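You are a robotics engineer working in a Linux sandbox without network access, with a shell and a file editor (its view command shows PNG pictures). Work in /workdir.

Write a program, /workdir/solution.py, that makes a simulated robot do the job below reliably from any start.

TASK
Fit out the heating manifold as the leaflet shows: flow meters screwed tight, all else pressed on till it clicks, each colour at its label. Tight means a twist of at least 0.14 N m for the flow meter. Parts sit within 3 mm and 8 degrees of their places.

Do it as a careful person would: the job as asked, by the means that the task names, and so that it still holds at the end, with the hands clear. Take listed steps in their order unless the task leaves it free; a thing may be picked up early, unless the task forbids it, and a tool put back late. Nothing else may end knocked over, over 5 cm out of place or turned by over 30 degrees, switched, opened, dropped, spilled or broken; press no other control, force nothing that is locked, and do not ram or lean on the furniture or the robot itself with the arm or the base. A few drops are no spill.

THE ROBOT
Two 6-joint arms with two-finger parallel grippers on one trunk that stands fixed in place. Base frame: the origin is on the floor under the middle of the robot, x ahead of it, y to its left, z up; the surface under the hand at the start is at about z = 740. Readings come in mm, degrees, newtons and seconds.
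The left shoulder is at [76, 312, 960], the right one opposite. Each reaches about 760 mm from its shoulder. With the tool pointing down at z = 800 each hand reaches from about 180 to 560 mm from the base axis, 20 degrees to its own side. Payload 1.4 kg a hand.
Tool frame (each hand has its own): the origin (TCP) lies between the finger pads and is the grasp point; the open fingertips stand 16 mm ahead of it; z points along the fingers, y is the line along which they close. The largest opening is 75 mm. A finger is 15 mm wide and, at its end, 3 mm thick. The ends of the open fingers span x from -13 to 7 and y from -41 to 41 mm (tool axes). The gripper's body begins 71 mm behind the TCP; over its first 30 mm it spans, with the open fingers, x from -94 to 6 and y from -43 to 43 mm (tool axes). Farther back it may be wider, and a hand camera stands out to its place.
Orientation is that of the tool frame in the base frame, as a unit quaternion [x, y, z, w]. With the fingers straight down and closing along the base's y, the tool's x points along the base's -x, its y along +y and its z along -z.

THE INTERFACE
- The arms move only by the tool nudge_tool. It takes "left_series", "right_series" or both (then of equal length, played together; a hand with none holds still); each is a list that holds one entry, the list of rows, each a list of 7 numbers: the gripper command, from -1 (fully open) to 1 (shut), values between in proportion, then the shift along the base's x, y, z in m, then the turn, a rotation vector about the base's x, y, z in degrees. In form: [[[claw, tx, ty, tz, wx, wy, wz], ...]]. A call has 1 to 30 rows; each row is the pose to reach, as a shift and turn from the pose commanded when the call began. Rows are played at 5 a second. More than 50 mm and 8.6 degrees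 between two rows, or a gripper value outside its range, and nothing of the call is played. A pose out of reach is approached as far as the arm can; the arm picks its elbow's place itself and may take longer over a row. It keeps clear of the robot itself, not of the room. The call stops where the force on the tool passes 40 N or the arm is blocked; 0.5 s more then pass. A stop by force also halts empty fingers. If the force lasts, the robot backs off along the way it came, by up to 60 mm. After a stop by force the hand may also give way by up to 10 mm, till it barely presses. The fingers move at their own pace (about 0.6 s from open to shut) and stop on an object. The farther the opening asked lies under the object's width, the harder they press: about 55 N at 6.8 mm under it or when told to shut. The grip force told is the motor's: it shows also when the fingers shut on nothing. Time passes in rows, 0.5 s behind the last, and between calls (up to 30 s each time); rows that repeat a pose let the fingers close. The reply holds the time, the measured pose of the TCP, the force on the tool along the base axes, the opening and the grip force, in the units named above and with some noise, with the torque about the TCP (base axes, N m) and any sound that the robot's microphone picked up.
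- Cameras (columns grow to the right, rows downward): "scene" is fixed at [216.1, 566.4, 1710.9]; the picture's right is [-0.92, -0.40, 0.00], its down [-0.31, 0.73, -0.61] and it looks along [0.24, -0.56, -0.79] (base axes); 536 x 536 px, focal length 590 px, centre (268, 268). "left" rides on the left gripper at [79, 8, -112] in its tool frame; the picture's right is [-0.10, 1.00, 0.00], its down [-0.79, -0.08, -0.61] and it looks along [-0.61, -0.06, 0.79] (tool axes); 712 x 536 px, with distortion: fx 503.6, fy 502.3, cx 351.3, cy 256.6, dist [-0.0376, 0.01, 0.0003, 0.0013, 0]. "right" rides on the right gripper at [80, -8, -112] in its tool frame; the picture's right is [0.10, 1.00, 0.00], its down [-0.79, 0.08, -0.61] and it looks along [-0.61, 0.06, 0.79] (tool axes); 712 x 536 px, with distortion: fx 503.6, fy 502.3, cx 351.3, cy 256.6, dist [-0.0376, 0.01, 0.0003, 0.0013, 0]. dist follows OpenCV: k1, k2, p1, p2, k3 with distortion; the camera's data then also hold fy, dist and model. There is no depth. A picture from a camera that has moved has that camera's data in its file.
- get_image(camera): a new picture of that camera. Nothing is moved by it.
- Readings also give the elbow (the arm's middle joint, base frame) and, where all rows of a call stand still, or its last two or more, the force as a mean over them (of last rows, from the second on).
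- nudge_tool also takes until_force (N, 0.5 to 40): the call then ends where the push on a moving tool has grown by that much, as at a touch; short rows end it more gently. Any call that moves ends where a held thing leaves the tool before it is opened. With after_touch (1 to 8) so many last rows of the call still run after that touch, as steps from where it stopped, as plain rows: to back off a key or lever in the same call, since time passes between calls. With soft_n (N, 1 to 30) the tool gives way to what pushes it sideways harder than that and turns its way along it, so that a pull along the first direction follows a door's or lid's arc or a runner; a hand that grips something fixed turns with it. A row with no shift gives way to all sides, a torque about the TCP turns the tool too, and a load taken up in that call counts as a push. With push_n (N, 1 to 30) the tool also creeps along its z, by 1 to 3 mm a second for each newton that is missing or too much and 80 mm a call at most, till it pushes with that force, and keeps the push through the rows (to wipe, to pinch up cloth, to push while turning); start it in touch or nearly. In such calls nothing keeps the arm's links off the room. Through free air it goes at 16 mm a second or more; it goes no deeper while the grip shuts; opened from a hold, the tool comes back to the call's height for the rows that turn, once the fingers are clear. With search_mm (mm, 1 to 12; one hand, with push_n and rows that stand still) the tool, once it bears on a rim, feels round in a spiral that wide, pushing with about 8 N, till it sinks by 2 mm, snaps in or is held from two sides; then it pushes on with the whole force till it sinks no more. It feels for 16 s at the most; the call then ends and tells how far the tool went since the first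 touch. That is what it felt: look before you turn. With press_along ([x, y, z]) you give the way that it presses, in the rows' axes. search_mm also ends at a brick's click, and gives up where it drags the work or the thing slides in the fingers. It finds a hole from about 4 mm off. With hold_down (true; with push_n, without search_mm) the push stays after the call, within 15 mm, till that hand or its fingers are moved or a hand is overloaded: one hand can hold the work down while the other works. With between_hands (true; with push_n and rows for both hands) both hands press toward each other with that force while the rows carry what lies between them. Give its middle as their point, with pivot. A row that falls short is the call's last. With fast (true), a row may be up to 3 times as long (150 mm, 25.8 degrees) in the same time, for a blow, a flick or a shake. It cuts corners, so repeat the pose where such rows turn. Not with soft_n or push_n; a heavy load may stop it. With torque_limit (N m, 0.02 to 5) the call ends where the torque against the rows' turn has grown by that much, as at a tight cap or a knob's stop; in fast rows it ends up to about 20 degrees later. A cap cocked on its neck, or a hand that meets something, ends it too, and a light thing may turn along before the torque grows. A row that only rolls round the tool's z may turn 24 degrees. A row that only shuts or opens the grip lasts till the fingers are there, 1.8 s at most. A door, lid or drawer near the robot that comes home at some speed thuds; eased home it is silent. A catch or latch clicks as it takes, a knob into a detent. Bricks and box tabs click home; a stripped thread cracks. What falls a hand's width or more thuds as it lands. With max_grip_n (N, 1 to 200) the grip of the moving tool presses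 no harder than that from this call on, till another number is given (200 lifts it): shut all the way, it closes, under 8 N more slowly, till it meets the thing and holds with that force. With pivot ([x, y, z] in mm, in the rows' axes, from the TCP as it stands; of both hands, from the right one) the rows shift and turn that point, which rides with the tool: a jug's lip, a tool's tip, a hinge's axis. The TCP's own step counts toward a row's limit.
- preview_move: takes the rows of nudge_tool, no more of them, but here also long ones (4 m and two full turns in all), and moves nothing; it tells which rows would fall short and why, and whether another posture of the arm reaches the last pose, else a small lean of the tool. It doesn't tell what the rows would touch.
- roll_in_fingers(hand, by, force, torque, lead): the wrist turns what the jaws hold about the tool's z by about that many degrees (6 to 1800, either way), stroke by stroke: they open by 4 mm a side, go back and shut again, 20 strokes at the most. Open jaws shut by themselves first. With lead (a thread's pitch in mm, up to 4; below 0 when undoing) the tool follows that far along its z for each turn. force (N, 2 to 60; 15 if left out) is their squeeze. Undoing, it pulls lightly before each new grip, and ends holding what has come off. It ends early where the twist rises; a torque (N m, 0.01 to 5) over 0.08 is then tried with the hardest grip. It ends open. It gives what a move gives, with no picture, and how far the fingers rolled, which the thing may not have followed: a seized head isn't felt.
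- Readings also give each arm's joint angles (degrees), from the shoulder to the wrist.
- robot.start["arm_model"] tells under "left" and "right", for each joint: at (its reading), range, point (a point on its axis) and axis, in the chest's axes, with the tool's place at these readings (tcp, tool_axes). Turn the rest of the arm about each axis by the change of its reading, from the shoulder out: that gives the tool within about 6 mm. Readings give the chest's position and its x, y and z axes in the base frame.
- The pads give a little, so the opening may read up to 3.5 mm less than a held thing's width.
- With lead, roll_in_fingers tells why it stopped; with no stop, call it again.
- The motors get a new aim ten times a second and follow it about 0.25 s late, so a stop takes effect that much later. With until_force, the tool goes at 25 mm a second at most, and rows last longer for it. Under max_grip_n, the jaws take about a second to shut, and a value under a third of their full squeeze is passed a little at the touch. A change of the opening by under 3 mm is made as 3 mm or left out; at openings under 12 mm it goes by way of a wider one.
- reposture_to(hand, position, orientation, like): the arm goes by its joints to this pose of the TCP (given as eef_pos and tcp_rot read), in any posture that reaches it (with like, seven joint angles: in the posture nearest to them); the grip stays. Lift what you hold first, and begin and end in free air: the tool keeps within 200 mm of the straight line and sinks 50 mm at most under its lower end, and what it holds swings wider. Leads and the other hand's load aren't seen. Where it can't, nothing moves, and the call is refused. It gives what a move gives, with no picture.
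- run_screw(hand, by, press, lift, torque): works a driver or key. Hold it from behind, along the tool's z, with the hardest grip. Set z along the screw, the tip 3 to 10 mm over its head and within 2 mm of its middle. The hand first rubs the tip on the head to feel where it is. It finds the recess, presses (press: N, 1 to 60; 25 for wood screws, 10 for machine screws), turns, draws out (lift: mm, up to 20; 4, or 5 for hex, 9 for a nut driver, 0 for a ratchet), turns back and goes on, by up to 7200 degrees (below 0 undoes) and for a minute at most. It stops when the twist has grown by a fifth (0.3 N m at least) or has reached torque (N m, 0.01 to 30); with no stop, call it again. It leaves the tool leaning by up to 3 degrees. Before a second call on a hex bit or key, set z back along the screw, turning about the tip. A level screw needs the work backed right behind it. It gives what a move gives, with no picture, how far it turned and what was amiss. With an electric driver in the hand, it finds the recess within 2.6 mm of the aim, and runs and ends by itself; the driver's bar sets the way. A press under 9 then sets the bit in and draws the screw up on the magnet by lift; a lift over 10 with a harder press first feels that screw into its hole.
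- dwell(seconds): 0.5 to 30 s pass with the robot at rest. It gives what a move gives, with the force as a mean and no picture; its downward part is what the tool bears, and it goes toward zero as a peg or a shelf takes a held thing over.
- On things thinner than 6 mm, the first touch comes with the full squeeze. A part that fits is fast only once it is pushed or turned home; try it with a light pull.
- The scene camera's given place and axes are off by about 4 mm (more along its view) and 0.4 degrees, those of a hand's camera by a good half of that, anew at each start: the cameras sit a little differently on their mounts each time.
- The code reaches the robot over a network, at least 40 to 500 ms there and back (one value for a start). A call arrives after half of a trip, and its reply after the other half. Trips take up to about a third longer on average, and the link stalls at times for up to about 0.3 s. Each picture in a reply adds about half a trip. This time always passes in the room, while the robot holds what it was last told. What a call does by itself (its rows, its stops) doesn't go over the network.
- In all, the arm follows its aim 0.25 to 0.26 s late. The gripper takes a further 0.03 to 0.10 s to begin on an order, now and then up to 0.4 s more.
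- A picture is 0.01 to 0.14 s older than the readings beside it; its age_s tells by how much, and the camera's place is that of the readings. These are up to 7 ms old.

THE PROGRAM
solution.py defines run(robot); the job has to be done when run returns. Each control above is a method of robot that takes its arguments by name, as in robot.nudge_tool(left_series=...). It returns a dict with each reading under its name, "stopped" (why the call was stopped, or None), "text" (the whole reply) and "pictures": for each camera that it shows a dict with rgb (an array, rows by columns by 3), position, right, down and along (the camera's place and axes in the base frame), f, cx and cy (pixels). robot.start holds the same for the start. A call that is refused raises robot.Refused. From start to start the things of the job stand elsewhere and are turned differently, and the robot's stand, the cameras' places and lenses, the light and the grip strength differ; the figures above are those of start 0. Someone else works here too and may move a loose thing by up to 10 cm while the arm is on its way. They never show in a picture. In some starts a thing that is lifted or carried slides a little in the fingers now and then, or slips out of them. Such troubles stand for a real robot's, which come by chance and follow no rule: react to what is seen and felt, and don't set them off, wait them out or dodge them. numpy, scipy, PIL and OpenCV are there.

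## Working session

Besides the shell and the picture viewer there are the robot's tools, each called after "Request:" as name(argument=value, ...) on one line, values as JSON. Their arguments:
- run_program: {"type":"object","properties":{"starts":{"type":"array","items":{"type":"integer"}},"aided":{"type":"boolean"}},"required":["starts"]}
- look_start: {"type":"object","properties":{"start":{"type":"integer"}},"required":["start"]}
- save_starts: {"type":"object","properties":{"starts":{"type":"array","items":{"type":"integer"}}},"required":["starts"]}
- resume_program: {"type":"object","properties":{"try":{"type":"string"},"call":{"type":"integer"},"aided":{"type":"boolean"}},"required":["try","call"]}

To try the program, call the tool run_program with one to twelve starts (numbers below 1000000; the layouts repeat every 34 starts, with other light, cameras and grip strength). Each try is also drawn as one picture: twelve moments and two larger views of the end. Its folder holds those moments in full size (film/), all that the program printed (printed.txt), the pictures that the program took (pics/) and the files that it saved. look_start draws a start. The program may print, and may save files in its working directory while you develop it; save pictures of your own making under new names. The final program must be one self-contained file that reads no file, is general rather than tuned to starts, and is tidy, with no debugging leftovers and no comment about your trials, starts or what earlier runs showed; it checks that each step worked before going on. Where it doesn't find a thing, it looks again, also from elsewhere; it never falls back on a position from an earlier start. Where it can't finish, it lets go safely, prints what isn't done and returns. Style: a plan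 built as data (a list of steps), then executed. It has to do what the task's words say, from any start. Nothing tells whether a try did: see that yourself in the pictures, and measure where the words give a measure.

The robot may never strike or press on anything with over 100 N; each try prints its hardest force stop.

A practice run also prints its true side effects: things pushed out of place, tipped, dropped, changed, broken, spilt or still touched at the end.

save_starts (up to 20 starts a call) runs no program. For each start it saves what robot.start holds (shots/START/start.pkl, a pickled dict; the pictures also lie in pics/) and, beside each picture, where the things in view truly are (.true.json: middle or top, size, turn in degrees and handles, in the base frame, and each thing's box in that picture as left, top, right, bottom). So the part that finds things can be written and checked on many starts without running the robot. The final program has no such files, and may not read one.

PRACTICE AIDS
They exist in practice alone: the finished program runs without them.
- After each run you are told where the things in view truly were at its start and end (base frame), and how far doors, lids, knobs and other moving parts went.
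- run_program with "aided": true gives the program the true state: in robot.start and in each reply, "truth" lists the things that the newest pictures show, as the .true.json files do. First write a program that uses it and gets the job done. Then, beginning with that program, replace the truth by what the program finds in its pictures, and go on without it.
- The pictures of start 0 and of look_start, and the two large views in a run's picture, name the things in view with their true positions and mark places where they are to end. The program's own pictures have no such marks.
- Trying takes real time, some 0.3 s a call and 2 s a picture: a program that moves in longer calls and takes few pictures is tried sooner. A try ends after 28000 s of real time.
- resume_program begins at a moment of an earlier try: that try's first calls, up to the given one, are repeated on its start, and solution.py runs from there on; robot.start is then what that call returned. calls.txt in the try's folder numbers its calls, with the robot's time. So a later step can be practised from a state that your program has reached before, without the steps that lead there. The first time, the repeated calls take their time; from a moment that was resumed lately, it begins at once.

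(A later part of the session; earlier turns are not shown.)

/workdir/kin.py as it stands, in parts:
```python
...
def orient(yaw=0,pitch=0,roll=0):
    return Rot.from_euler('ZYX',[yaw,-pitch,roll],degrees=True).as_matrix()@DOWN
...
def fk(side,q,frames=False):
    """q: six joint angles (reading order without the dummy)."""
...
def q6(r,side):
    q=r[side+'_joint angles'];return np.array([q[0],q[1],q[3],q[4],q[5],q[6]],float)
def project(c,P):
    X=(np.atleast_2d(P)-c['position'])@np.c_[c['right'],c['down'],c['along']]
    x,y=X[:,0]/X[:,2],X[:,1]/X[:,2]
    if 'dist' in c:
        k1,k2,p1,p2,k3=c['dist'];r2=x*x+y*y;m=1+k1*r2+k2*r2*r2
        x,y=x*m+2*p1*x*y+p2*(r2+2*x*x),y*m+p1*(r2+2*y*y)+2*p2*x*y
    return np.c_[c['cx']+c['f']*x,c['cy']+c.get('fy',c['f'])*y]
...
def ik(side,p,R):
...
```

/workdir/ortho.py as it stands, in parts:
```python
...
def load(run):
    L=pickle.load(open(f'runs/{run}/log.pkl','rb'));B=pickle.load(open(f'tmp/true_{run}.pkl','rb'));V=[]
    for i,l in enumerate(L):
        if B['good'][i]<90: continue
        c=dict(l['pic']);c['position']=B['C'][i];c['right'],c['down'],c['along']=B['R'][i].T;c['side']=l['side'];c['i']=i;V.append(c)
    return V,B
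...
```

View /workdir/tmp/a.png

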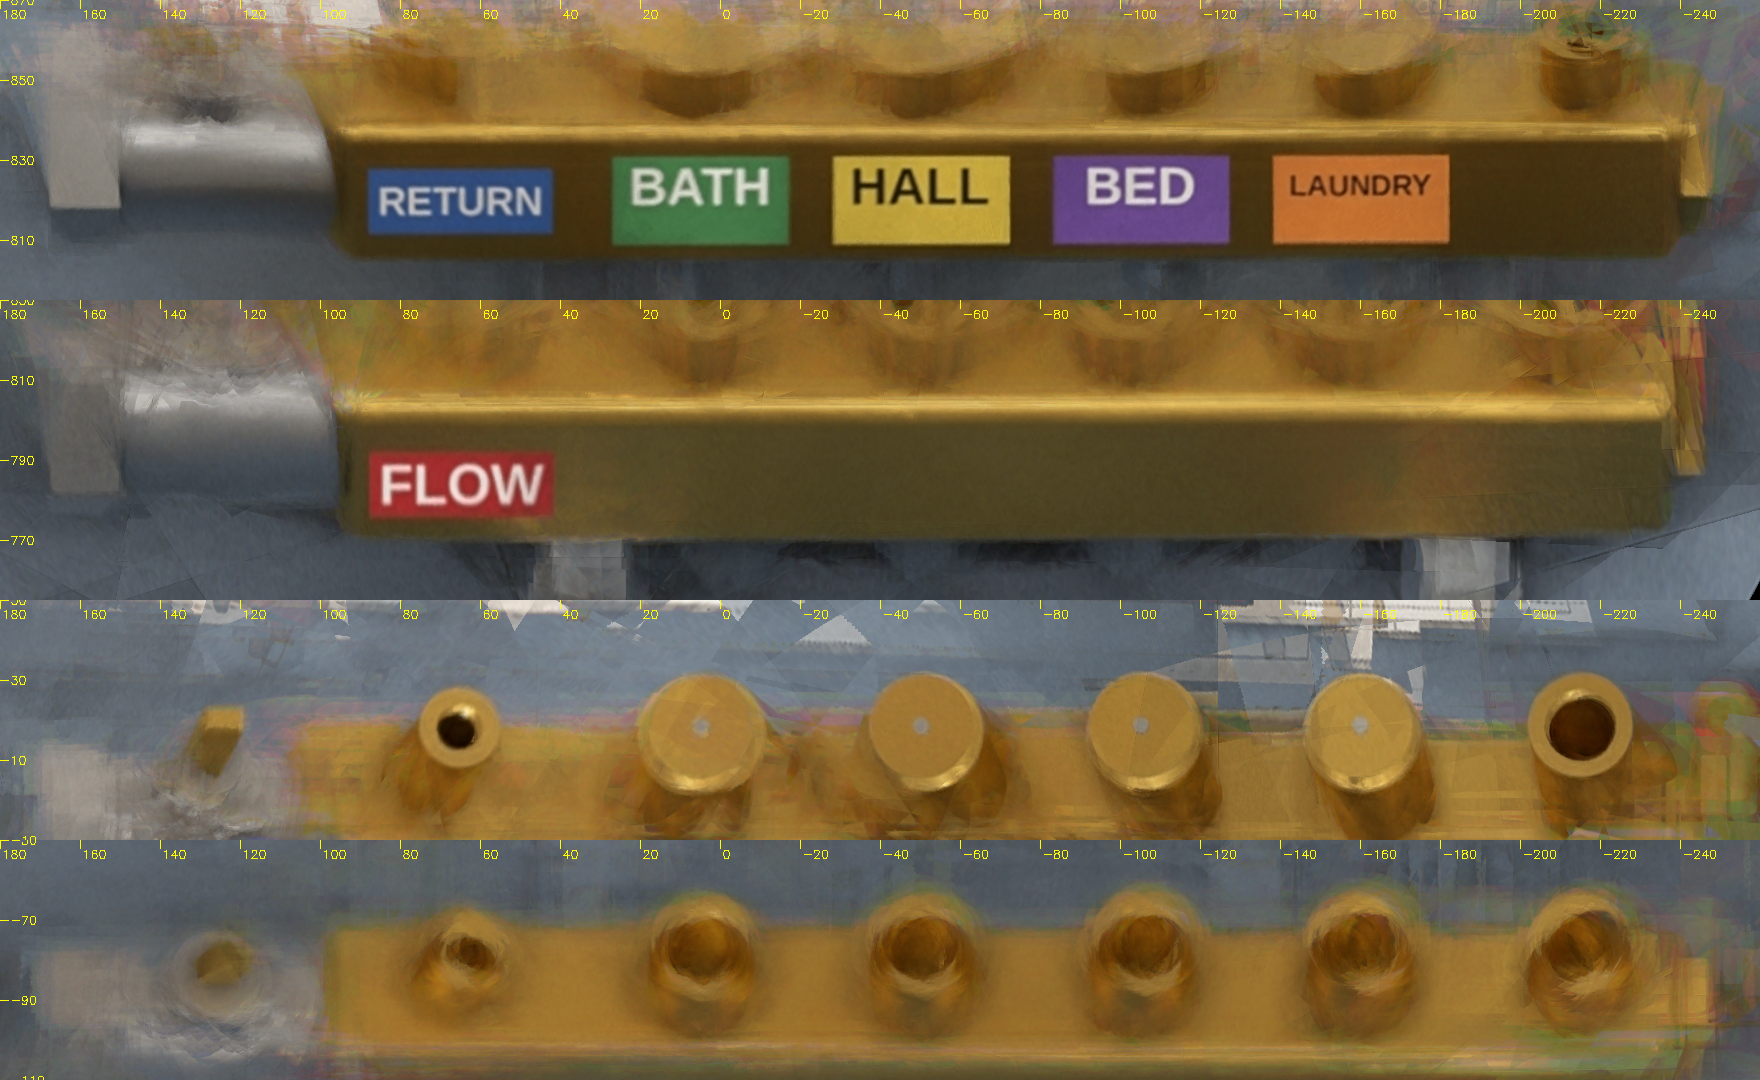

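```bash
cd /workdir; python3 - <<'E'
from ortho import *
import ortho as O
from scipy.optimize import least_squares
V,B=load('005_start0');X=B['X']
m=(X[:,0]>740)&(X[:,0]<1000)&(X[:,1]<260)&(X[:,1]>-190)&(X[:,2]>745);P=X[m]
r=least_squares(lambda x:x[0]+x[1]*P[:,1]+x[2]*(P[:,2]-740)-P[:,0],[760,0,0.7],loss='cauchy',f_scale=1);print(r.x,P[abs(r.fun)<1].max(0))
a,b,c=r.x;ex=-np.array([b,1,0]);ex/=np.linalg.norm(ex);n=np.array([1,-b,-c]);ey=np.cross(n,ex);ey/=np.linalg.norm(ey);ey*=-np.sign(ey[2])
o=np.array([a+b*255,255,740])-ey*420
s=3.5
g=np.mgrid[0:int(420*s),0:int(450*s)]/s;P=o+g[1][...,None]*ex+g[0][...,None]*ey
best=[];n/=np.linalg.norm(n)
for cam in V:
    u=project(cam,P.reshape(-1,3)).reshape(*g[0].shape,2).astype(np.float32);d=cam['position']-P;rr=np.linalg.norm(d,axis=2)
    ok=(cv2.remap(MASK[cam['side']],u,None,0)>0)&(-(d@cam['along'])/rr>.6)
    # hidden by manifold: ray passes x=584 below z=865
    t=(584-cam['position'][0])/(-d[...,0]);zz=cam['position'][2]-t*d[...,2];yy=cam['position'][1]-t*d[...,1];ok&=~((zz<885)&(yy<175))
    w=(ok*(abs(d@n)/rr/rr*300)**10).astype(np.float32)
    im=cv2.remap(cam['rgb'],u,None,cv2.INTER_CUBIC)
    if not best: best=[np.zeros(im.shape,np.float32),np.zeros(w.shape,np.float32)+1e-20]
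    best[0]+=im*w[...,None];best[1]+=w
im=(best[0]/best[1][...,None]);im=im+1.2*(im-cv2.GaussianBlur(im,(0,0),2.5))
cv2.imwrite('tmp/a.png',np.clip(im,0,255)[...,::-1])
E
```

```text
[7.39604175e+02 3.52247814e-02 5.78997519e-01] [886.32643846 249.19778807 985.58600688][ WARN:0@21.433] global loadsave.cpp:1063 imwrite_ Unsupported depth image for selected encoder is fallbacked to CV_8U.
```

View /workdir/tmp/a.png

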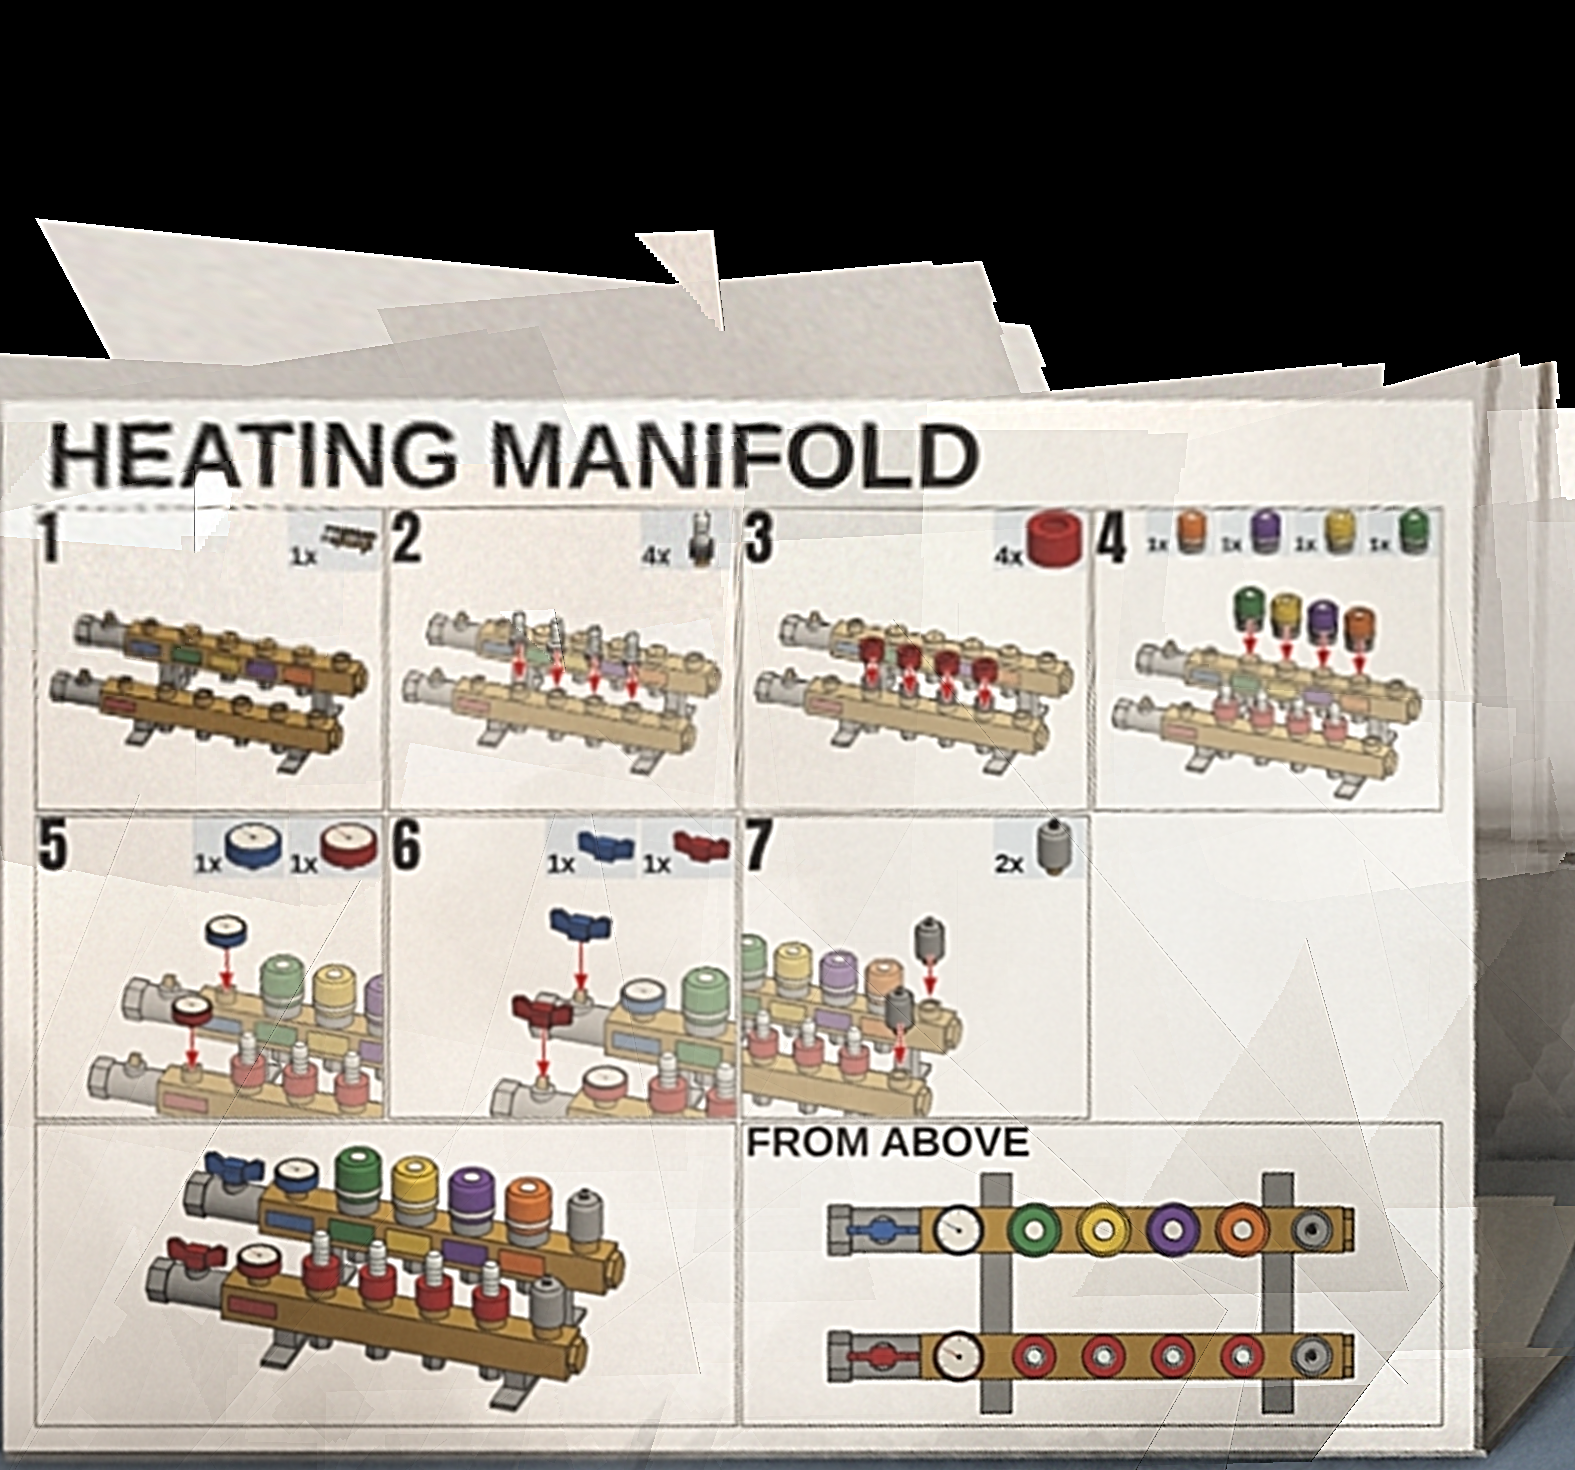

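```bash
cd /workdir; cat >> kin.py <<'E'
def jac(side,q):
    p,R=fk(side,q);J=np.zeros((6,6))
    for j in range(6):
        d=np.array(q,float);d[j]+=1e-3;p1,R1=fk(side,d)
        J[:3,j]=(p1-p)/1e-3;J[3:,j]=Rot.from_matrix(R1@R.T).as_rotvec(degrees=True)/1e-3
    return J   # mm/deg, deg/deg
E
python3 - <<'E'
import pickle,numpy as np,cv2
from kin import *
np.set_printoptions(precision=3,suppress=True,linewidth=170)
for run in ['005_start0','005_start1','005_start3']:
  L=pickle.load(open(f'runs/{run}/log.pkl','rb'))
  for side in('left','right'):
    T=[];D=[]
    for l in L:
        if l['side']!=side: continue
        q=q6(l['r'],side);J=jac(side,q)
        if q[2]<45: continue
        T.append(J[:3].T@l['r'][side+'_mean force']*57.3e-3+J[3:].T@l['r'][side+'_ft_torque']);D.append(q-l['cmd'])
    T=np.array(T);D=np.array(D)
    f=[np.polyfit(D[:,j],T[:,j],1) for j in range(6)]
    print(side,'kp',np.array([x[0] for x in f])*57.3,'b',np.array([x[1] for x in f]),'res',np.array([np.std(np.polyval(f[j],D[:,j])-T[:,j]) for j in range(6)]))
from ortho import *
V,B=load('005_start0')
tiles=[]
for P,r in [([422,259,780],45),([483,270,780],45),([544,280,780],45),([535,340,775],45),([473,329,765],40),([400,-180,750],35),([515,-382,766],45),([583,-385,766],45),([484,125,805],40),([584,125,840],40),([484,-105,815],35),([464,-430,752],40)]:
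    P=np.array(P,float);C=[]
    for c in V:
        d=P-c['position'];z=d@c['along']
        if z<50: continue
        u=project(c,P)[0];k=int(r*503/z*.55)
        if not(k<u[0]<712-k and k<u[1]<536-k): continue
        if (MASK[c['side']][int(u[1])-k:int(u[1])+k,int(u[0])-k:int(u[0])+k]>0).mean()<.8: continue
        C.append((z,c['i'],c,u))
    if not C: tiles.append(np.zeros((400,400,3),np.uint8));continue
    z,i,c,u=min(C,key=lambda x:x[0]);k=r*503/z;A=np.array([[-k/200,0,u[0]+k],[0,-k/200,u[1]+k]])
    tiles.append(cv2.warpAffine(c['rgb'][...,::-1],A,(400,400),flags=cv2.INTER_CUBIC|cv2.WARP_INVERSE_MAP))
cv2.imwrite('tmp/a.png',np.vstack([np.hstack(tiles[i*4:i*4+4]) for i in range(3)]))
E
```

```text
left kp [ 13.148  -9.216  39.636 -15.593   0.446   1.858] b [-0.006  0.063 -0.099  0.048 -0.002  0.002] res [0.127 0.337 0.309 0.537 0.052 0.061]
right kp [  5.221 -11.32   49.212 -15.543   2.125   3.435] b [ 0.039  0.147 -0.119  0.106  0.001  0.016] res [0.154 0.262 0.29  0.592 0.048 0.064]
left kp [ 11.743 -10.174  45.266 -15.611   0.389   1.887] b [ 0.02   0.072 -0.093  0.064 -0.018  0.009] res [0.117 0.302 0.333 0.567 0.044 0.066]
right kp [  7.026 -12.27   46.614 -12.687   1.196   3.41 ] b [ 0.047  0.138 -0.116  0.137 -0.008  0.022] res [0.137 0.286 0.379 0.596 0.043 0.063]
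left kp [12.855 -9.683 40.599 -9.483  0.925  1.32 ] b [-0.003  0.082 -0.026  0.076 -0.004  0.002] res [0.123 0.315 0.334 0.557 0.051 0.064]
right kp [  7.214 -10.703  45.478 -15.053   0.409   3.687] b [ 0.042  0.092 -0.113  0.086 -0.007  0.022] res [0.127 0.234 0.356 0.587 0.048 0.063]
```

View /workdir/tmp/a.png

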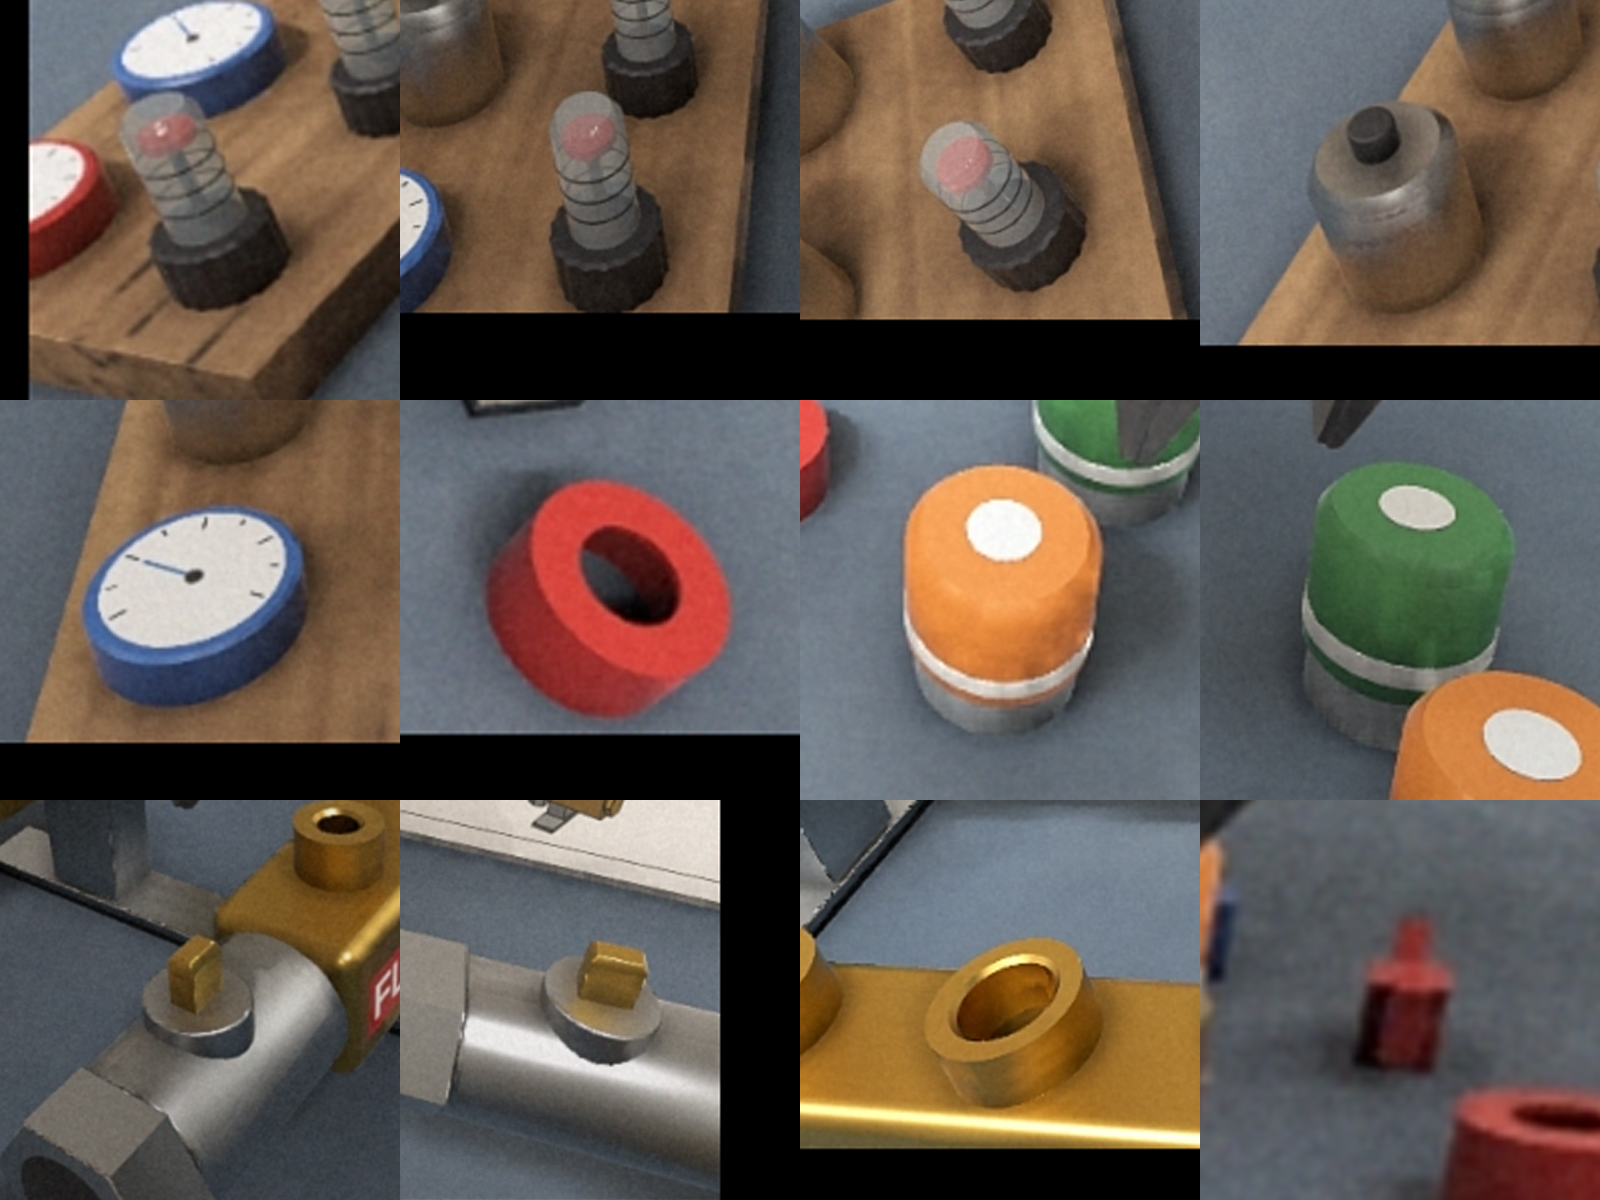

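```bash
cd /workdir; python3 - <<'E'
import pickle,numpy as np,cv2
from kin import *
from scipy.optimize import least_squares
np.set_printoptions(precision=3,suppress=True,linewidth=170)
D=[]
for run in ['005_start0','005_start1','005_start3']:
  for l in pickle.load(open(f'runs/{run}/log.pkl','rb')):
    side=l['side'];q=q6(l['r'],side);J=jac(side,q);J[:3]*=57.3e-3
    D.append((J,np.radians(q-l['cmd']),np.r_[l['r'][side+'_mean force'],l['r'][side+'_ft_torque']],q))
print(np.std([d[2] for d in D],0))
def pred(x,J,dq,mode):
    t=x[:6]*dq
    if mode==0: return np.r_[np.linalg.solve(J[:3]@J[:3].T+x[6]**2*np.eye(3),J[:3]@t),0,0,0]
    S=np.array([1,1,1,x[7],x[7],x[7]]);A=J*S[:,None]
    return S*np.linalg.solve(A@A.T+x[6]**2*np.eye(6),A@t)
for mode in(0,1):
    r=least_squares(lambda x:np.concatenate([(pred(x,J,dq,mode)-w)*[1,1,1,10,10,10] for J,dq,w,q in D]),[80,80,80,10,10,10,.03,.3],loss='soft_l1',f_scale=.3)
    print(mode,r.x,r.fun.reshape(-1,6).std(0))
E
```

```text
[2.36  1.062 0.718 0.032 0.03  0.031]
0 [13.084  8.17  88.807  1.66  -8.04  15.237  0.148  0.3  ] [1.173 0.604 0.437 0.317 0.296 0.312]
1 [ 1693.861   273.236  1043.568  9327.704 10555.798  9480.277  8100.933  -109.732] [2.36  1.062 0.718 0.214 0.215 0.215]
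```

```bash
cd /workdir; cat > exp1.py <<'E'
import pickle
class Arm:
    def __init__(s,robot,side):
        s.r=robot;s.side=side;s.q=q6(robot.start,side);s.g=-1;s.home=s.q.copy()
    def play(s,Q,**kw):
        while Q:
            p0,R0=fk(s.side,s.q);rows=[]
            for x in Q[:30]:
                p,R=fk(s.side,x);rows.append([s.g,*((p-p0)/1000),*Rot.from_matrix(R@R0.T).as_rotvec(degrees=True)])
            r=s.r.nudge_tool(**{s.side+'_series':[rows]},**kw);s.q=np.array(Q[:30][-1]);Q=Q[30:]
        r=dict(r);LOG.append(dict(tag=TAG[0],side=s.side,cmd=s.q.copy(),r=r))
        return r
    def goq(s,q,hold=2,**kw):
        q=np.array(q,float);p0,R0=fk(s.side,s.q);p1,R1=fk(s.side,q)
        n=int(max(1,np.ceil(np.linalg.norm(p1-p0)/30),np.ceil(abs(q-s.q).max()/4),np.ceil(np.degrees(Rot.from_matrix(R1@R0.T).magnitude())/6)))
        return s.play([s.q+(q-s.q)*k/n for k in range(1,n+1)]+[q]*hold,**kw)
    def go(s,p,R,**kw): return s.goq(ik(s.side,p,R),**kw)
LOG=[];TAG=['']
def run(robot):
    L=Arm(robot,'left');R=Arm(robot,'right');pics=[]
    def snap(A):
        r=A.goq(A.q);pics.append(dict(side=A.side,r=r,pic=robot.get_image(camera=A.side)['pictures'][A.side]))
    R.go([330,-210,960],orient(90,40))
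    for g in(-1,0,1):
        L.g=g
        for yaw,pitch in([(0,0),(-90,0),(50,0),(-45,0)] if g!=0 else [(0,0)]):
            L.go([330,60,950],orient(yaw,pitch));snap(R)
    R.goq(R.home)
    TAG[0]='step'
    L.go([400,100,900],orient(-20,20));q=L.q.copy()
    for d in [.2]*6+[-.2]*18+[.1]*34:
        q=q+d;L.goq(q,hold=0)
    TAG[0]='dwell'
    for k in range(4): r=robot.dwell(seconds=3);LOG.append(dict(tag='dwell',side='left',cmd=L.q.copy(),r=dict(r)))
    for pitch in(10,35):
        TAG[0]=f'press{pitch}';P=np.array([370,130,790.]);O=orient(-25,pitch)
        L.go(P+[0,0,60],O);L.go(P,O)
        for z in range(780,690,-8): r=L.go([370,130,z],O)
        for z in range(700,800,16): r=L.go([370,130,z],O)
    TAG[0]='until';r=L.go([370,130,720],O,until_force=5);print(r['text'])
    r=L.goq(L.q);print(r['left_eef_pos'],r['left_mean force'])
    TAG[0]='push';r=L.play([L.q]*20,push_n=20,press_along=[0,0,-1]);print(r['text'][:700])
    r=L.goq(L.q);print(r['left_eef_pos'],r['left_mean force'])
    TAG[0]='repos';r=robot.reposture_to(hand='left',position=[370,130,850],orientation=list(Rot.from_matrix(O).as_quat()));print(r['text'][:500])
    pickle.dump((LOG,pics),open('log.pkl','wb'))
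E
cat kin.py exp1.py > solution.py
```

```text
(no output)
```

Request:
run_program(starts=[0])

```text
start 0: the program ran to its end; ended at 210 s after 141 calls; force stops 2, the hardest at 47 N; side effects: none; picture: runs/006_start0/film.png
truly, at the start (base frame, mm): flow meter middle [422.0, 259.0, 777.0], turned -80.0 degrees; flow meter middle [483.0, 270.0, 777.0], turned -80.0 degrees; flow meter middle [544.0, 280.0, 777.0], turned -80.0 degrees; flow meter middle [606.0, 291.0, 777.0], turned -80.0 degrees; lock collar middle [400.0, -180.0, 750.0], turned -90.0 degrees; lock collar middle [424.0, -331.0, 750.0], turned -72.0 degrees; lock collar middle [683.0, -230.0, 750.0], turned -86.0 degrees; lock collar middle [538.0, -306.0, 750.0], turned -100.0 degrees; valve head middle [583.0, -385.0, 766.0], turned -91.0 degrees; valve head middle [334.0, -349.0, 766.0], turned -51.0 degrees; valve head middle [752.0, -348.0, 766.0], turned -75.0 degrees; valve head middle [515.0, -382.0, 766.0], turned -92.0 degrees; pipe thermometer middle [412.0, 319.0, 759.0], turned -80.0 degrees; pipe thermometer middle [473.0, 329.0, 759.0], turned -80.0 degrees; wing handle middle [464.0, -430.0, 752.0], turned -82.0 degrees; wing handle middle [513.0, -481.0, 752.0], turned -79.0 degrees
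truly, at the end (base frame, mm): flow meter middle [422.0, 259.0, 777.0], turned -80.0 degrees; flow meter middle [483.0, 270.0, 777.0], turned -80.0 degrees; flow meter middle [544.0, 280.0, 777.0], turned -80.0 degrees; flow meter middle [606.0, 291.0, 777.0], turned -80.0 degrees; lock collar middle [400.0, -180.0, 750.0], turned -90.0 degrees; lock collar middle [424.0, -331.0, 750.0], turned -72.0 degrees; lock collar middle [683.0, -230.0, 750.0], turned -86.0 degrees; lock collar middle [538.0, -306.0, 750.0], turned -100.0 degrees; valve head middle [583.0, -385.0, 766.0], turned -91.0 degrees; valve head middle [334.0, -349.0, 766.0], turned -51.0 degrees; valve head middle [752.0, -348.0, 766.0], turned -75.0 degrees; valve head middle [515.0, -382.0, 766.0], turned -92.0 degrees; pipe thermometer middle [412.0, 319.0, 759.0], turned -80.0 degrees; pipe thermometer middle [473.0, 329.0, 759.0], turned -80.0 degrees; wing handle middle [464.0, -430.0, 752.0], turned -82.0 degrees; wing handle middle [513.0, -481.0, 752.0], turned -79.0 degrees
time: 201.8
left_eef_pos: [375.8, 127.0, 791.8]
left_tcp_rot: [0.203, 0.93, -0.07, 0.299]
left_ft_force: [0.1, -0.4, 0.9]
left_mean force: [-0.12, -0.27, 0.96]
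left_ft_torque: [0.01, 0.06, 0.01]
left_finger_gap: 0.0
left_grip_force: 0.1
left_joint angles: [29.2, 17.7, 0.0, 138.2, -11.6, 92.2, 3.9]
left_elbow: [148.1, 251.0, 1210.9]
right_eef_pos: [281.0, -442.6, 1006.3]
right_tcp_rot: [0.002, 1.0, -0.003, 0.002]
right_ft_force: [0.1, -0.5, -0.4]
right_mean force: [-0.04, -0.05, 0.19]
right_ft_torque: [0.0, 0.01, -0.03]
right_finger_gap: 74.9
right_grip_force: 0.2
right_joint angles: [-28.2, 6.2, 0.0, 92.1, 81.4, 90.2, -28.0]
right_elbow: [103.1, -323.0, 1222.0]
left joints allow a turn about the tool's z of: [120.0, -120.0]
chest position: [0.1, 0.0, 959.9]
chest axes: [[1.0, 0.0, 0.0], [0.0, 1.0, 0.0], [0.0, 0.0, 1.0]]
stops so far: 2, the hardest at 47 N
[375.7, 127.0, 791.6] [0.17, -0.19, 0.86]
time: 207.7
left_eef_pos: [374.6, 127.5, 761.1]
left_tcp_rot: [0.203, 0.93, -0.07, 0.299]
left_ft_force: [-8.3, 3.8, 18.8]
left_mean force: [-6.33, 3.3, 15.77]
left_ft_torque: [0.08, 0.16, 0.0]
left_finger_gap: 0.0
left_grip_force: 0.0
left_joint angles: [29.3, 24.3, 0.0, 139.5, -19.5, 92.3, 3.9]
left_elbow: [172.0, 236.9, 1201.0]
right_eef_pos: [281.0, -442.6, 1006.3]
right_tcp_rot: [0.002, 1.0, -0.003, 0.002]
right_ft_force: [-0.1, -0.2, -0.3]
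right_mean force: [-0.27, -0.1, -0.11]
right_ft_torque: [-0.03, 0.01, 0.02]
right_finger_gap: 74.9
right_grip_force: 0.2
right_joint angles: [-28.2, 6.2, 0.0, 92.1, 81.4, 90.2, -28.0]
right_elbow: [103.1, -323.0, 1222.0]
left joints allow a turn abou
[374.6, 127.5, 761.1] [-7.82, 4.04, 19.54]
time: 210.1
left_eef_pos: [385.1, 122.0, 857.5]
left_tcp_rot: [0.201, 0.919, -0.078, 0.33]
left_ft_force: [-0.9, 0.4, 0.8]
left_ft_torque: [-0.03, 0.04, -0.02]
left_finger_gap: 0.0
left_grip_force: 0.0
left_joint angles: [29.3, 6.5, 0.0, 134.2, -0.2, 92.4, 3.8]
left_elbow: [102.9, 276.1, 1222.0]
right_eef_pos: [281.0, -442.6, 1006.3]
right_tcp_rot: [0.002, 1.0, -0.003, 0.002]
right_ft_force: [-0.1, 0.7, 0.0]
right_ft_torque: [-0.02, -0.01, 0.01]
right_finger_gap: 74.9
right_grip_force: 0.0
right
```

```bash
cd /workdir; python3 - <<'E'
import pickle,numpy as np,cv2
from kin import *
np.set_printoptions(precision=1,suppress=True,linewidth=170,floatmode='fixed')
LOG,pics=pickle.load(open('runs/006_start0/log.pkl','rb'))
q0=None
for k,l in enumerate(LOG):
    r=l['r'];q=q6(r,'left')
    if l['tag'] in('step','dwell') :
        if q0 is None:q0=l['cmd']
        if k%2==0 or l['tag']=='dwell':print(l['tag'],round(l['cmd'][0]-q0[0],1),q-q0)
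    elif l['tag']:
        print(l['tag'],round(fk('left',l['cmd'])[0][2]),np.array(r['left_eef_pos']),q-l['cmd'],np.array(r.get('left_mean force',r['left_ft_force'])),(np.array(r['left_ft_torque'])*100).round(),r['stopped'] or '')
ims=[p['pic']['rgb'][::-1,::-1,::-1] for p in pics]
ims=[cv2.resize(ims[i],None,fx=.9,fy=.9) for i in(0,1,2,5,6,8)]
cv2.imwrite('tmp/a.png',np.vstack([np.hstack(ims[i*3:i*3+3]) for i in range(2)]))
E
```

```text
step 0.0 [ 0.1  1.3 -0.7  0.8 -0.7 -0.5]
step 0.4 [ 0.4  1.3 -0.1  0.7 -0.0 -0.0]
step 0.8 [0.5 1.4 0.1 0.7 0.2 0.3]
step 1.2 [0.8 1.4 0.8 0.7 0.7 0.8]
step 0.8 [0.7 1.3 0.8 0.7 0.6 0.9]
step 0.4 [0.5 1.3 0.8 0.7 0.6 0.9]
step 0.0 [0.4 1.3 0.8 0.7 0.5 0.6]
step -0.4 [-0.1  1.1  0.3  0.5  0.1  0.1]
step -0.8 [-0.5  0.7  0.2  0.2 -0.3 -0.3]
step -1.2 [-0.8  0.3  0.1 -0.4 -0.6 -0.6]
step -1.6 [-1.3 -0.3 -0.2 -0.8 -1.1 -0.9]
step -2.0 [-1.7 -0.7 -0.8 -1.1 -1.4 -1.4]
step -2.4 [-2.1 -1.0 -1.1 -1.6 -1.7 -1.8]
step -2.2 [-2.1 -1.2 -1.3 -2.0 -1.8 -1.9]
step -2.0 [-2.0 -1.2 -1.4 -1.9 -1.7 -1.9]
step -1.8 [-1.9 -1.2 -1.4 -1.9 -1.7 -1.9]
step -1.6 [-1.7 -1.2 -1.4 -1.9 -1.6 -1.9]
step -1.4 [-1.7 -1.2 -1.4 -1.9 -1.7 -1.8]
step -1.2 [-1.6 -1.2 -1.4 -1.9 -1.6 -1.6]
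step -1.0 [-1.4 -1.2 -1.3 -1.8 -1.5 -1.4]
step -0.8 [-1.2 -1.2 -1.3 -1.8 -1.4 -1.3]
step -0.6 [-1.0 -1.1 -1.2 -1.2 -1.2 -1.0]
step -0.4 [-0.7 -1.1 -0.6 -1.2 -0.9 -0.8]
step -0.2 [-0.7 -1.1 -0.6 -0.7 -0.8 -0.6]
step 0.0 [-0.5 -1.1 -0.6 -0.7 -0.7 -0.4]
step 0.2 [-0.3 -1.0 -0.5 -0.5 -0.5 -0.3]
step 0.4 [-0.1 -0.7 -0.4 -0.4 -0.1 -0.1]
step 0.6 [ 0.1 -0.5 -0.0 -0.2 -0.0  0.3]
step 0.8 [ 0.3 -0.4  0.3 -0.0  0.2  0.5]
step 1.0 [ 0.6 -0.1  0.3  0.4  0.4  0.6]
dwell 1.0 [ 0.6 -0.1  0.4  0.4  0.4  0.6]
dwell 1.0 [0.6 0.0 0.5 0.4 0.4 0.6]
dwell 1.0 [0.6 0.0 0.5 0.4 0.4 0.6]
dwell 1.0 [0.7 0.0 0.6 0.4 0.4 0.7]
press10 850 [373.6 128.8 858.0] [ 0.2 -1.1 -0.5  0.3  0.8  0.6] [ 0.1 -0.3  0.6] [ 0.0 -3.0  1.0] 
press10 790 [373.8 128.3 798.5] [ 0.2 -1.2 -0.3  0.4  0.7  0.5] [ 0.2 -0.0  0.7] [ 3.0  2.0 -3.0] 
press10 780 [374.5 128.0 788.9] [ 0.2 -1.3 -0.4  0.4  0.7  0.5] [ 0.2 -0.2  0.9] [5.0 2.0 0.0] 
press10 772 [374.6 127.5 780.6] [ 0.2 -1.2 -0.5  0.3  0.7  0.5] [ 0.1 -0.4  0.9] [2.0 5.0 1.0] 
press10 764 [374.7 127.6 772.4] [ 0.2 -1.3 -0.2  0.3  0.7  0.5] [ 0.3 -0.2  1.1] [4.0 3.0 3.0] 
press10 756 [374.9 127.5 765.0] [ 0.2 -1.3 -0.3  0.4  0.7  0.5] [-0.0 -0.2  0.7] [5.0 4.0 1.0] 
press10 748 [374.4 127.8 757.7] [ 0.2 -1.5 -0.4  0.7  0.7  0.5] [ 0.1 -0.1  3.6] [ 2.0  5.0 -1.0] 
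press10 740 [374.2 127.8 757.0] [ 0.2 -2.7 -0.5  2.0  0.7  0.5] [-1.1  0.7  8.4] [5.0 8.0 0.0] 
press10 732 [373.9 127.8 756.4] [ 0.2 -3.9 -0.6  3.4  0.7  0.5] [-2.0  0.9 13.3] [ 6.0 11.0 -2.0] 
press10 724 [374.1 127.9 755.9] [ 0.2 -5.1 -0.7  4.7  0.7  0.5] [-3.1  1.8 19.4] [ 8.0 11.0  0.0] 
press10 716 [374.0 127.8 755.2] [ 0.2 -6.1 -0.9  6.3  0.7  0.5] [-4.4  2.6 25.6] [10.0 12.0  1.0] 
press10 708 [374.1 127.9 754.3] [ 0.2 -7.2 -1.3  8.0  0.7  0.5] [-5.4  2.9 30.5] [11.0 18.0  0.0] 
press10 700 [372.1 128.7 750.9] [ 0.2 -7.9 -1.4  9.4  0.6  0.5] [-5.9  2.8 33.6] [16.0 24.0  3.0] 
press10 692 [372.6 128.6 750.1] [ 0.2 -8.9 -2.0 11.5  0.6  0.5] [-6.6  3.0 37.6] [17.0 23.0  6.0] 
press10 700 [372.8 128.4 750.8] [ 0.2 -7.5 -2.1 10.3  0.6  0.5] [-5.5  2.7 35.3] [12.0 18.0  3.0] 
press10 716 [374.7 127.6 755.1] [ 0.2 -5.4 -2.3  7.9  0.6  0.5] [-3.0  1.3 27.4] [14.0 21.0  0.0] 
press10 732 [374.5 127.6 756.4] [ 0.2 -3.2 -1.8  4.8  0.6  0.5] [-0.4 -0.1 18.0] [12.0 18.0  1.0] 
press10 748 [374.7 127.8 757.6] [ 0.2 -1.0 -1.3  1.8  0.5  0.4] [ 1.1 -0.8  8.5] [6.0 6.0 2.0] 
press10 764 [373.7 128.2 758.8] [ 0.2  1.2 -0.6 -0.9  0.5  0.4] [ 2.3 -1.1  0.2] [ 1.0 -3.0  0.0] 
press10 780 [369.8 130.5 773.3] [ 0.1  1.1  0.2 -1.0  0.5  0.4] [ 1.0 -1.0 -1.0] [ 1.0 -5.0  3.0] 
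press10 796 [364.2 133.4 786.3] [ 0.1  1.1  1.1 -0.9  0.5  0.4] [ 0.2  0.0 -1.3] [ 5.0 -6.0  4.0] 
press35 850 [370.1 130.5 846.2] [-0.3  1.1 -0.7  0.7 -0.3  0.4] [ 2.0 -0.7 -0.2] [2.0 4.0 1.0] 
press35 790 [373.7 128.1 796.1] [-0.2 -0.7 -0.7  0.8 -0.3  0.4] [ 0.3 -0.1  1.1] [-1.0  8.0  3.0] 
press35 780 [374.5 127.5 786.7] [-0.2 -0.8 -0.8  0.8 -0.3  0.4] [ 0.2 -0.1  1.3] [1.0 2.0 1.0] 
press35 772 [374.5 127.5 778.8] [-0.2 -0.9 -0.7  0.8 -0.2  0.4] [0.3 0.1 1.1] [-3.0  1.0  2.0] 
press35 764 [374.8 127.2 770.9] [-0.2 -0.9 -0.7  0.8 -0.2  0.4] [0.7 0.2 1.2] [1.0 4.0 1.0] 
press35 756 [373.4 127.8 762.3] [-0.1 -1.0 -0.7  1.2 -0.2  0.5] [-0.6  0.5  3.0] [ 1.0 10.0 -4.0] 
press35 748 [373.3 128.0 761.5] [-0.1 -2.7 -0.7  2.8 -0.2  0.5] [-4.9  2.8 13.2] [ 2.0 15.0 -4.0] 
press35 740 [373.3 127.8 760.7] [-0.1 -4.5 -0.5  4.4 -0.1  0.5] [-9.9  5.4 24.6] [ 7.0 27.0 -1.0] 
press35 732 [371.6 128.8 756.9] [-0.1 -5.8 -0.5  6.0 -0.1  0.5] [-15.1   7.5  35.1] [10.0 30.0  4.0] 
press35 724 [374.0 128.2 761.1] [-0.2 -8.5 -0.4  8.1 -0.3  0.2] [-7.6  5.1 19.2] [ 6.0 15.0 -2.0] stopped in row 1 (left hand): the force on the tool passed its limit at 41 N (the readings are from after the stop); the commanded pose is now the measured one
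press35 716 [373.8 127.7 761.5] [ -0.2 -10.7  -0.3  10.0  -0.3   0.2] [-5.3  2.5 11.8] [ 9.0 12.0  2.0] 
press35 708 [373.9 127.7 760.6] [ -0.1 -12.5   0.1  11.7  -0.3   0.2] [-10.4   6.0  23.8] [ 8.0 20.0 -4.0] 
press35 700 [372.3 128.6 756.8] [ -0.1 -13.9   0.4  13.2  -0.3   0.2] [-14.5   8.2  34.2] [12.0 23.0 -4.0] 
press35 692 [373.7 128.0 761.9] [ -0.2 -17.0   0.6  15.5  -0.3   0.2] [-4.2  1.4 11.1] [2.0 6.0 2.0] stopped in row 2 (left hand): the force on the tool passed its limit at 47 N (the readings are from after the stop); the commanded pose is now the measured one
press35 700 [373.8 127.6 762.8] [ -0.2 -15.1   0.3  13.9  -0.4   0.2] [-1.0  0.1  2.4] [-4.0 -4.0 -2.0] 
press35 716 [367.2 131.8 772.3] [ -0.2 -14.1  -0.4  15.2  -0.4   0.2] [-0.1  0.1 -1.7] [-2.0 -4.0 -2.0] 
press35 732 [365.4 132.4 787.2] [ -0.2 -13.4  -1.2  15.7  -0.4   0.2] [-0.1  0.1 -1.6] [ 0.0 -2.0 -2.0] 
press35 748 [367.3 132.1 803.7] [ -0.3 -12.7  -2.3  15.8  -0.4   0.2] [-0.2  0.3 -1.5] [-3.0  0.0  2.0] 
press35 764 [367.6 131.6 818.5] [ -0.2 -11.5  -3.3  15.9  -0.4   0.1] [-0.2 -0.2 -1.2] [-5.0 -7.0  2.0] 
press35 780 [367.3 131.9 834.1] [ -0.2 -10.6  -4.3  16.0  -0.4   0.1] [ 0.2 -0.2 -1.0] [-4.0 -2.0 -7.0] 
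press35 796 [366.7 132.1 849.2] [-0.3 -9.7 -5.0 15.8 -0.5  0.1] [-0.1 -0.1 -1.5] [-5.0 -2.0 -4.0] 
until 720 [375.8 127.0 791.8] [ -0.3 -16.1  -2.0  17.3  -0.4   0.2] [-0.1 -0.3  1.0] [1.0 6.0 1.0] 
until 720 [375.7 127.0 791.6] [ -0.3 -16.1  -2.0  17.2  -0.4   0.2] [ 0.2 -0.2  0.9] [ 4.0 -2.0  3.0] 
push 720 [374.6 127.5 761.1] [-0.2 -9.5 -0.7  9.4 -0.3  0.2] [-6.3  3.3 15.8] [ 8.0 16.0  0.0] 
push 720 [374.6 127.5 761.1] [-0.2 -9.5 -0.6  9.4 -0.3  0.2] [-7.8  4.0 19.5] [ 5.0 19.0 -1.0] 
```

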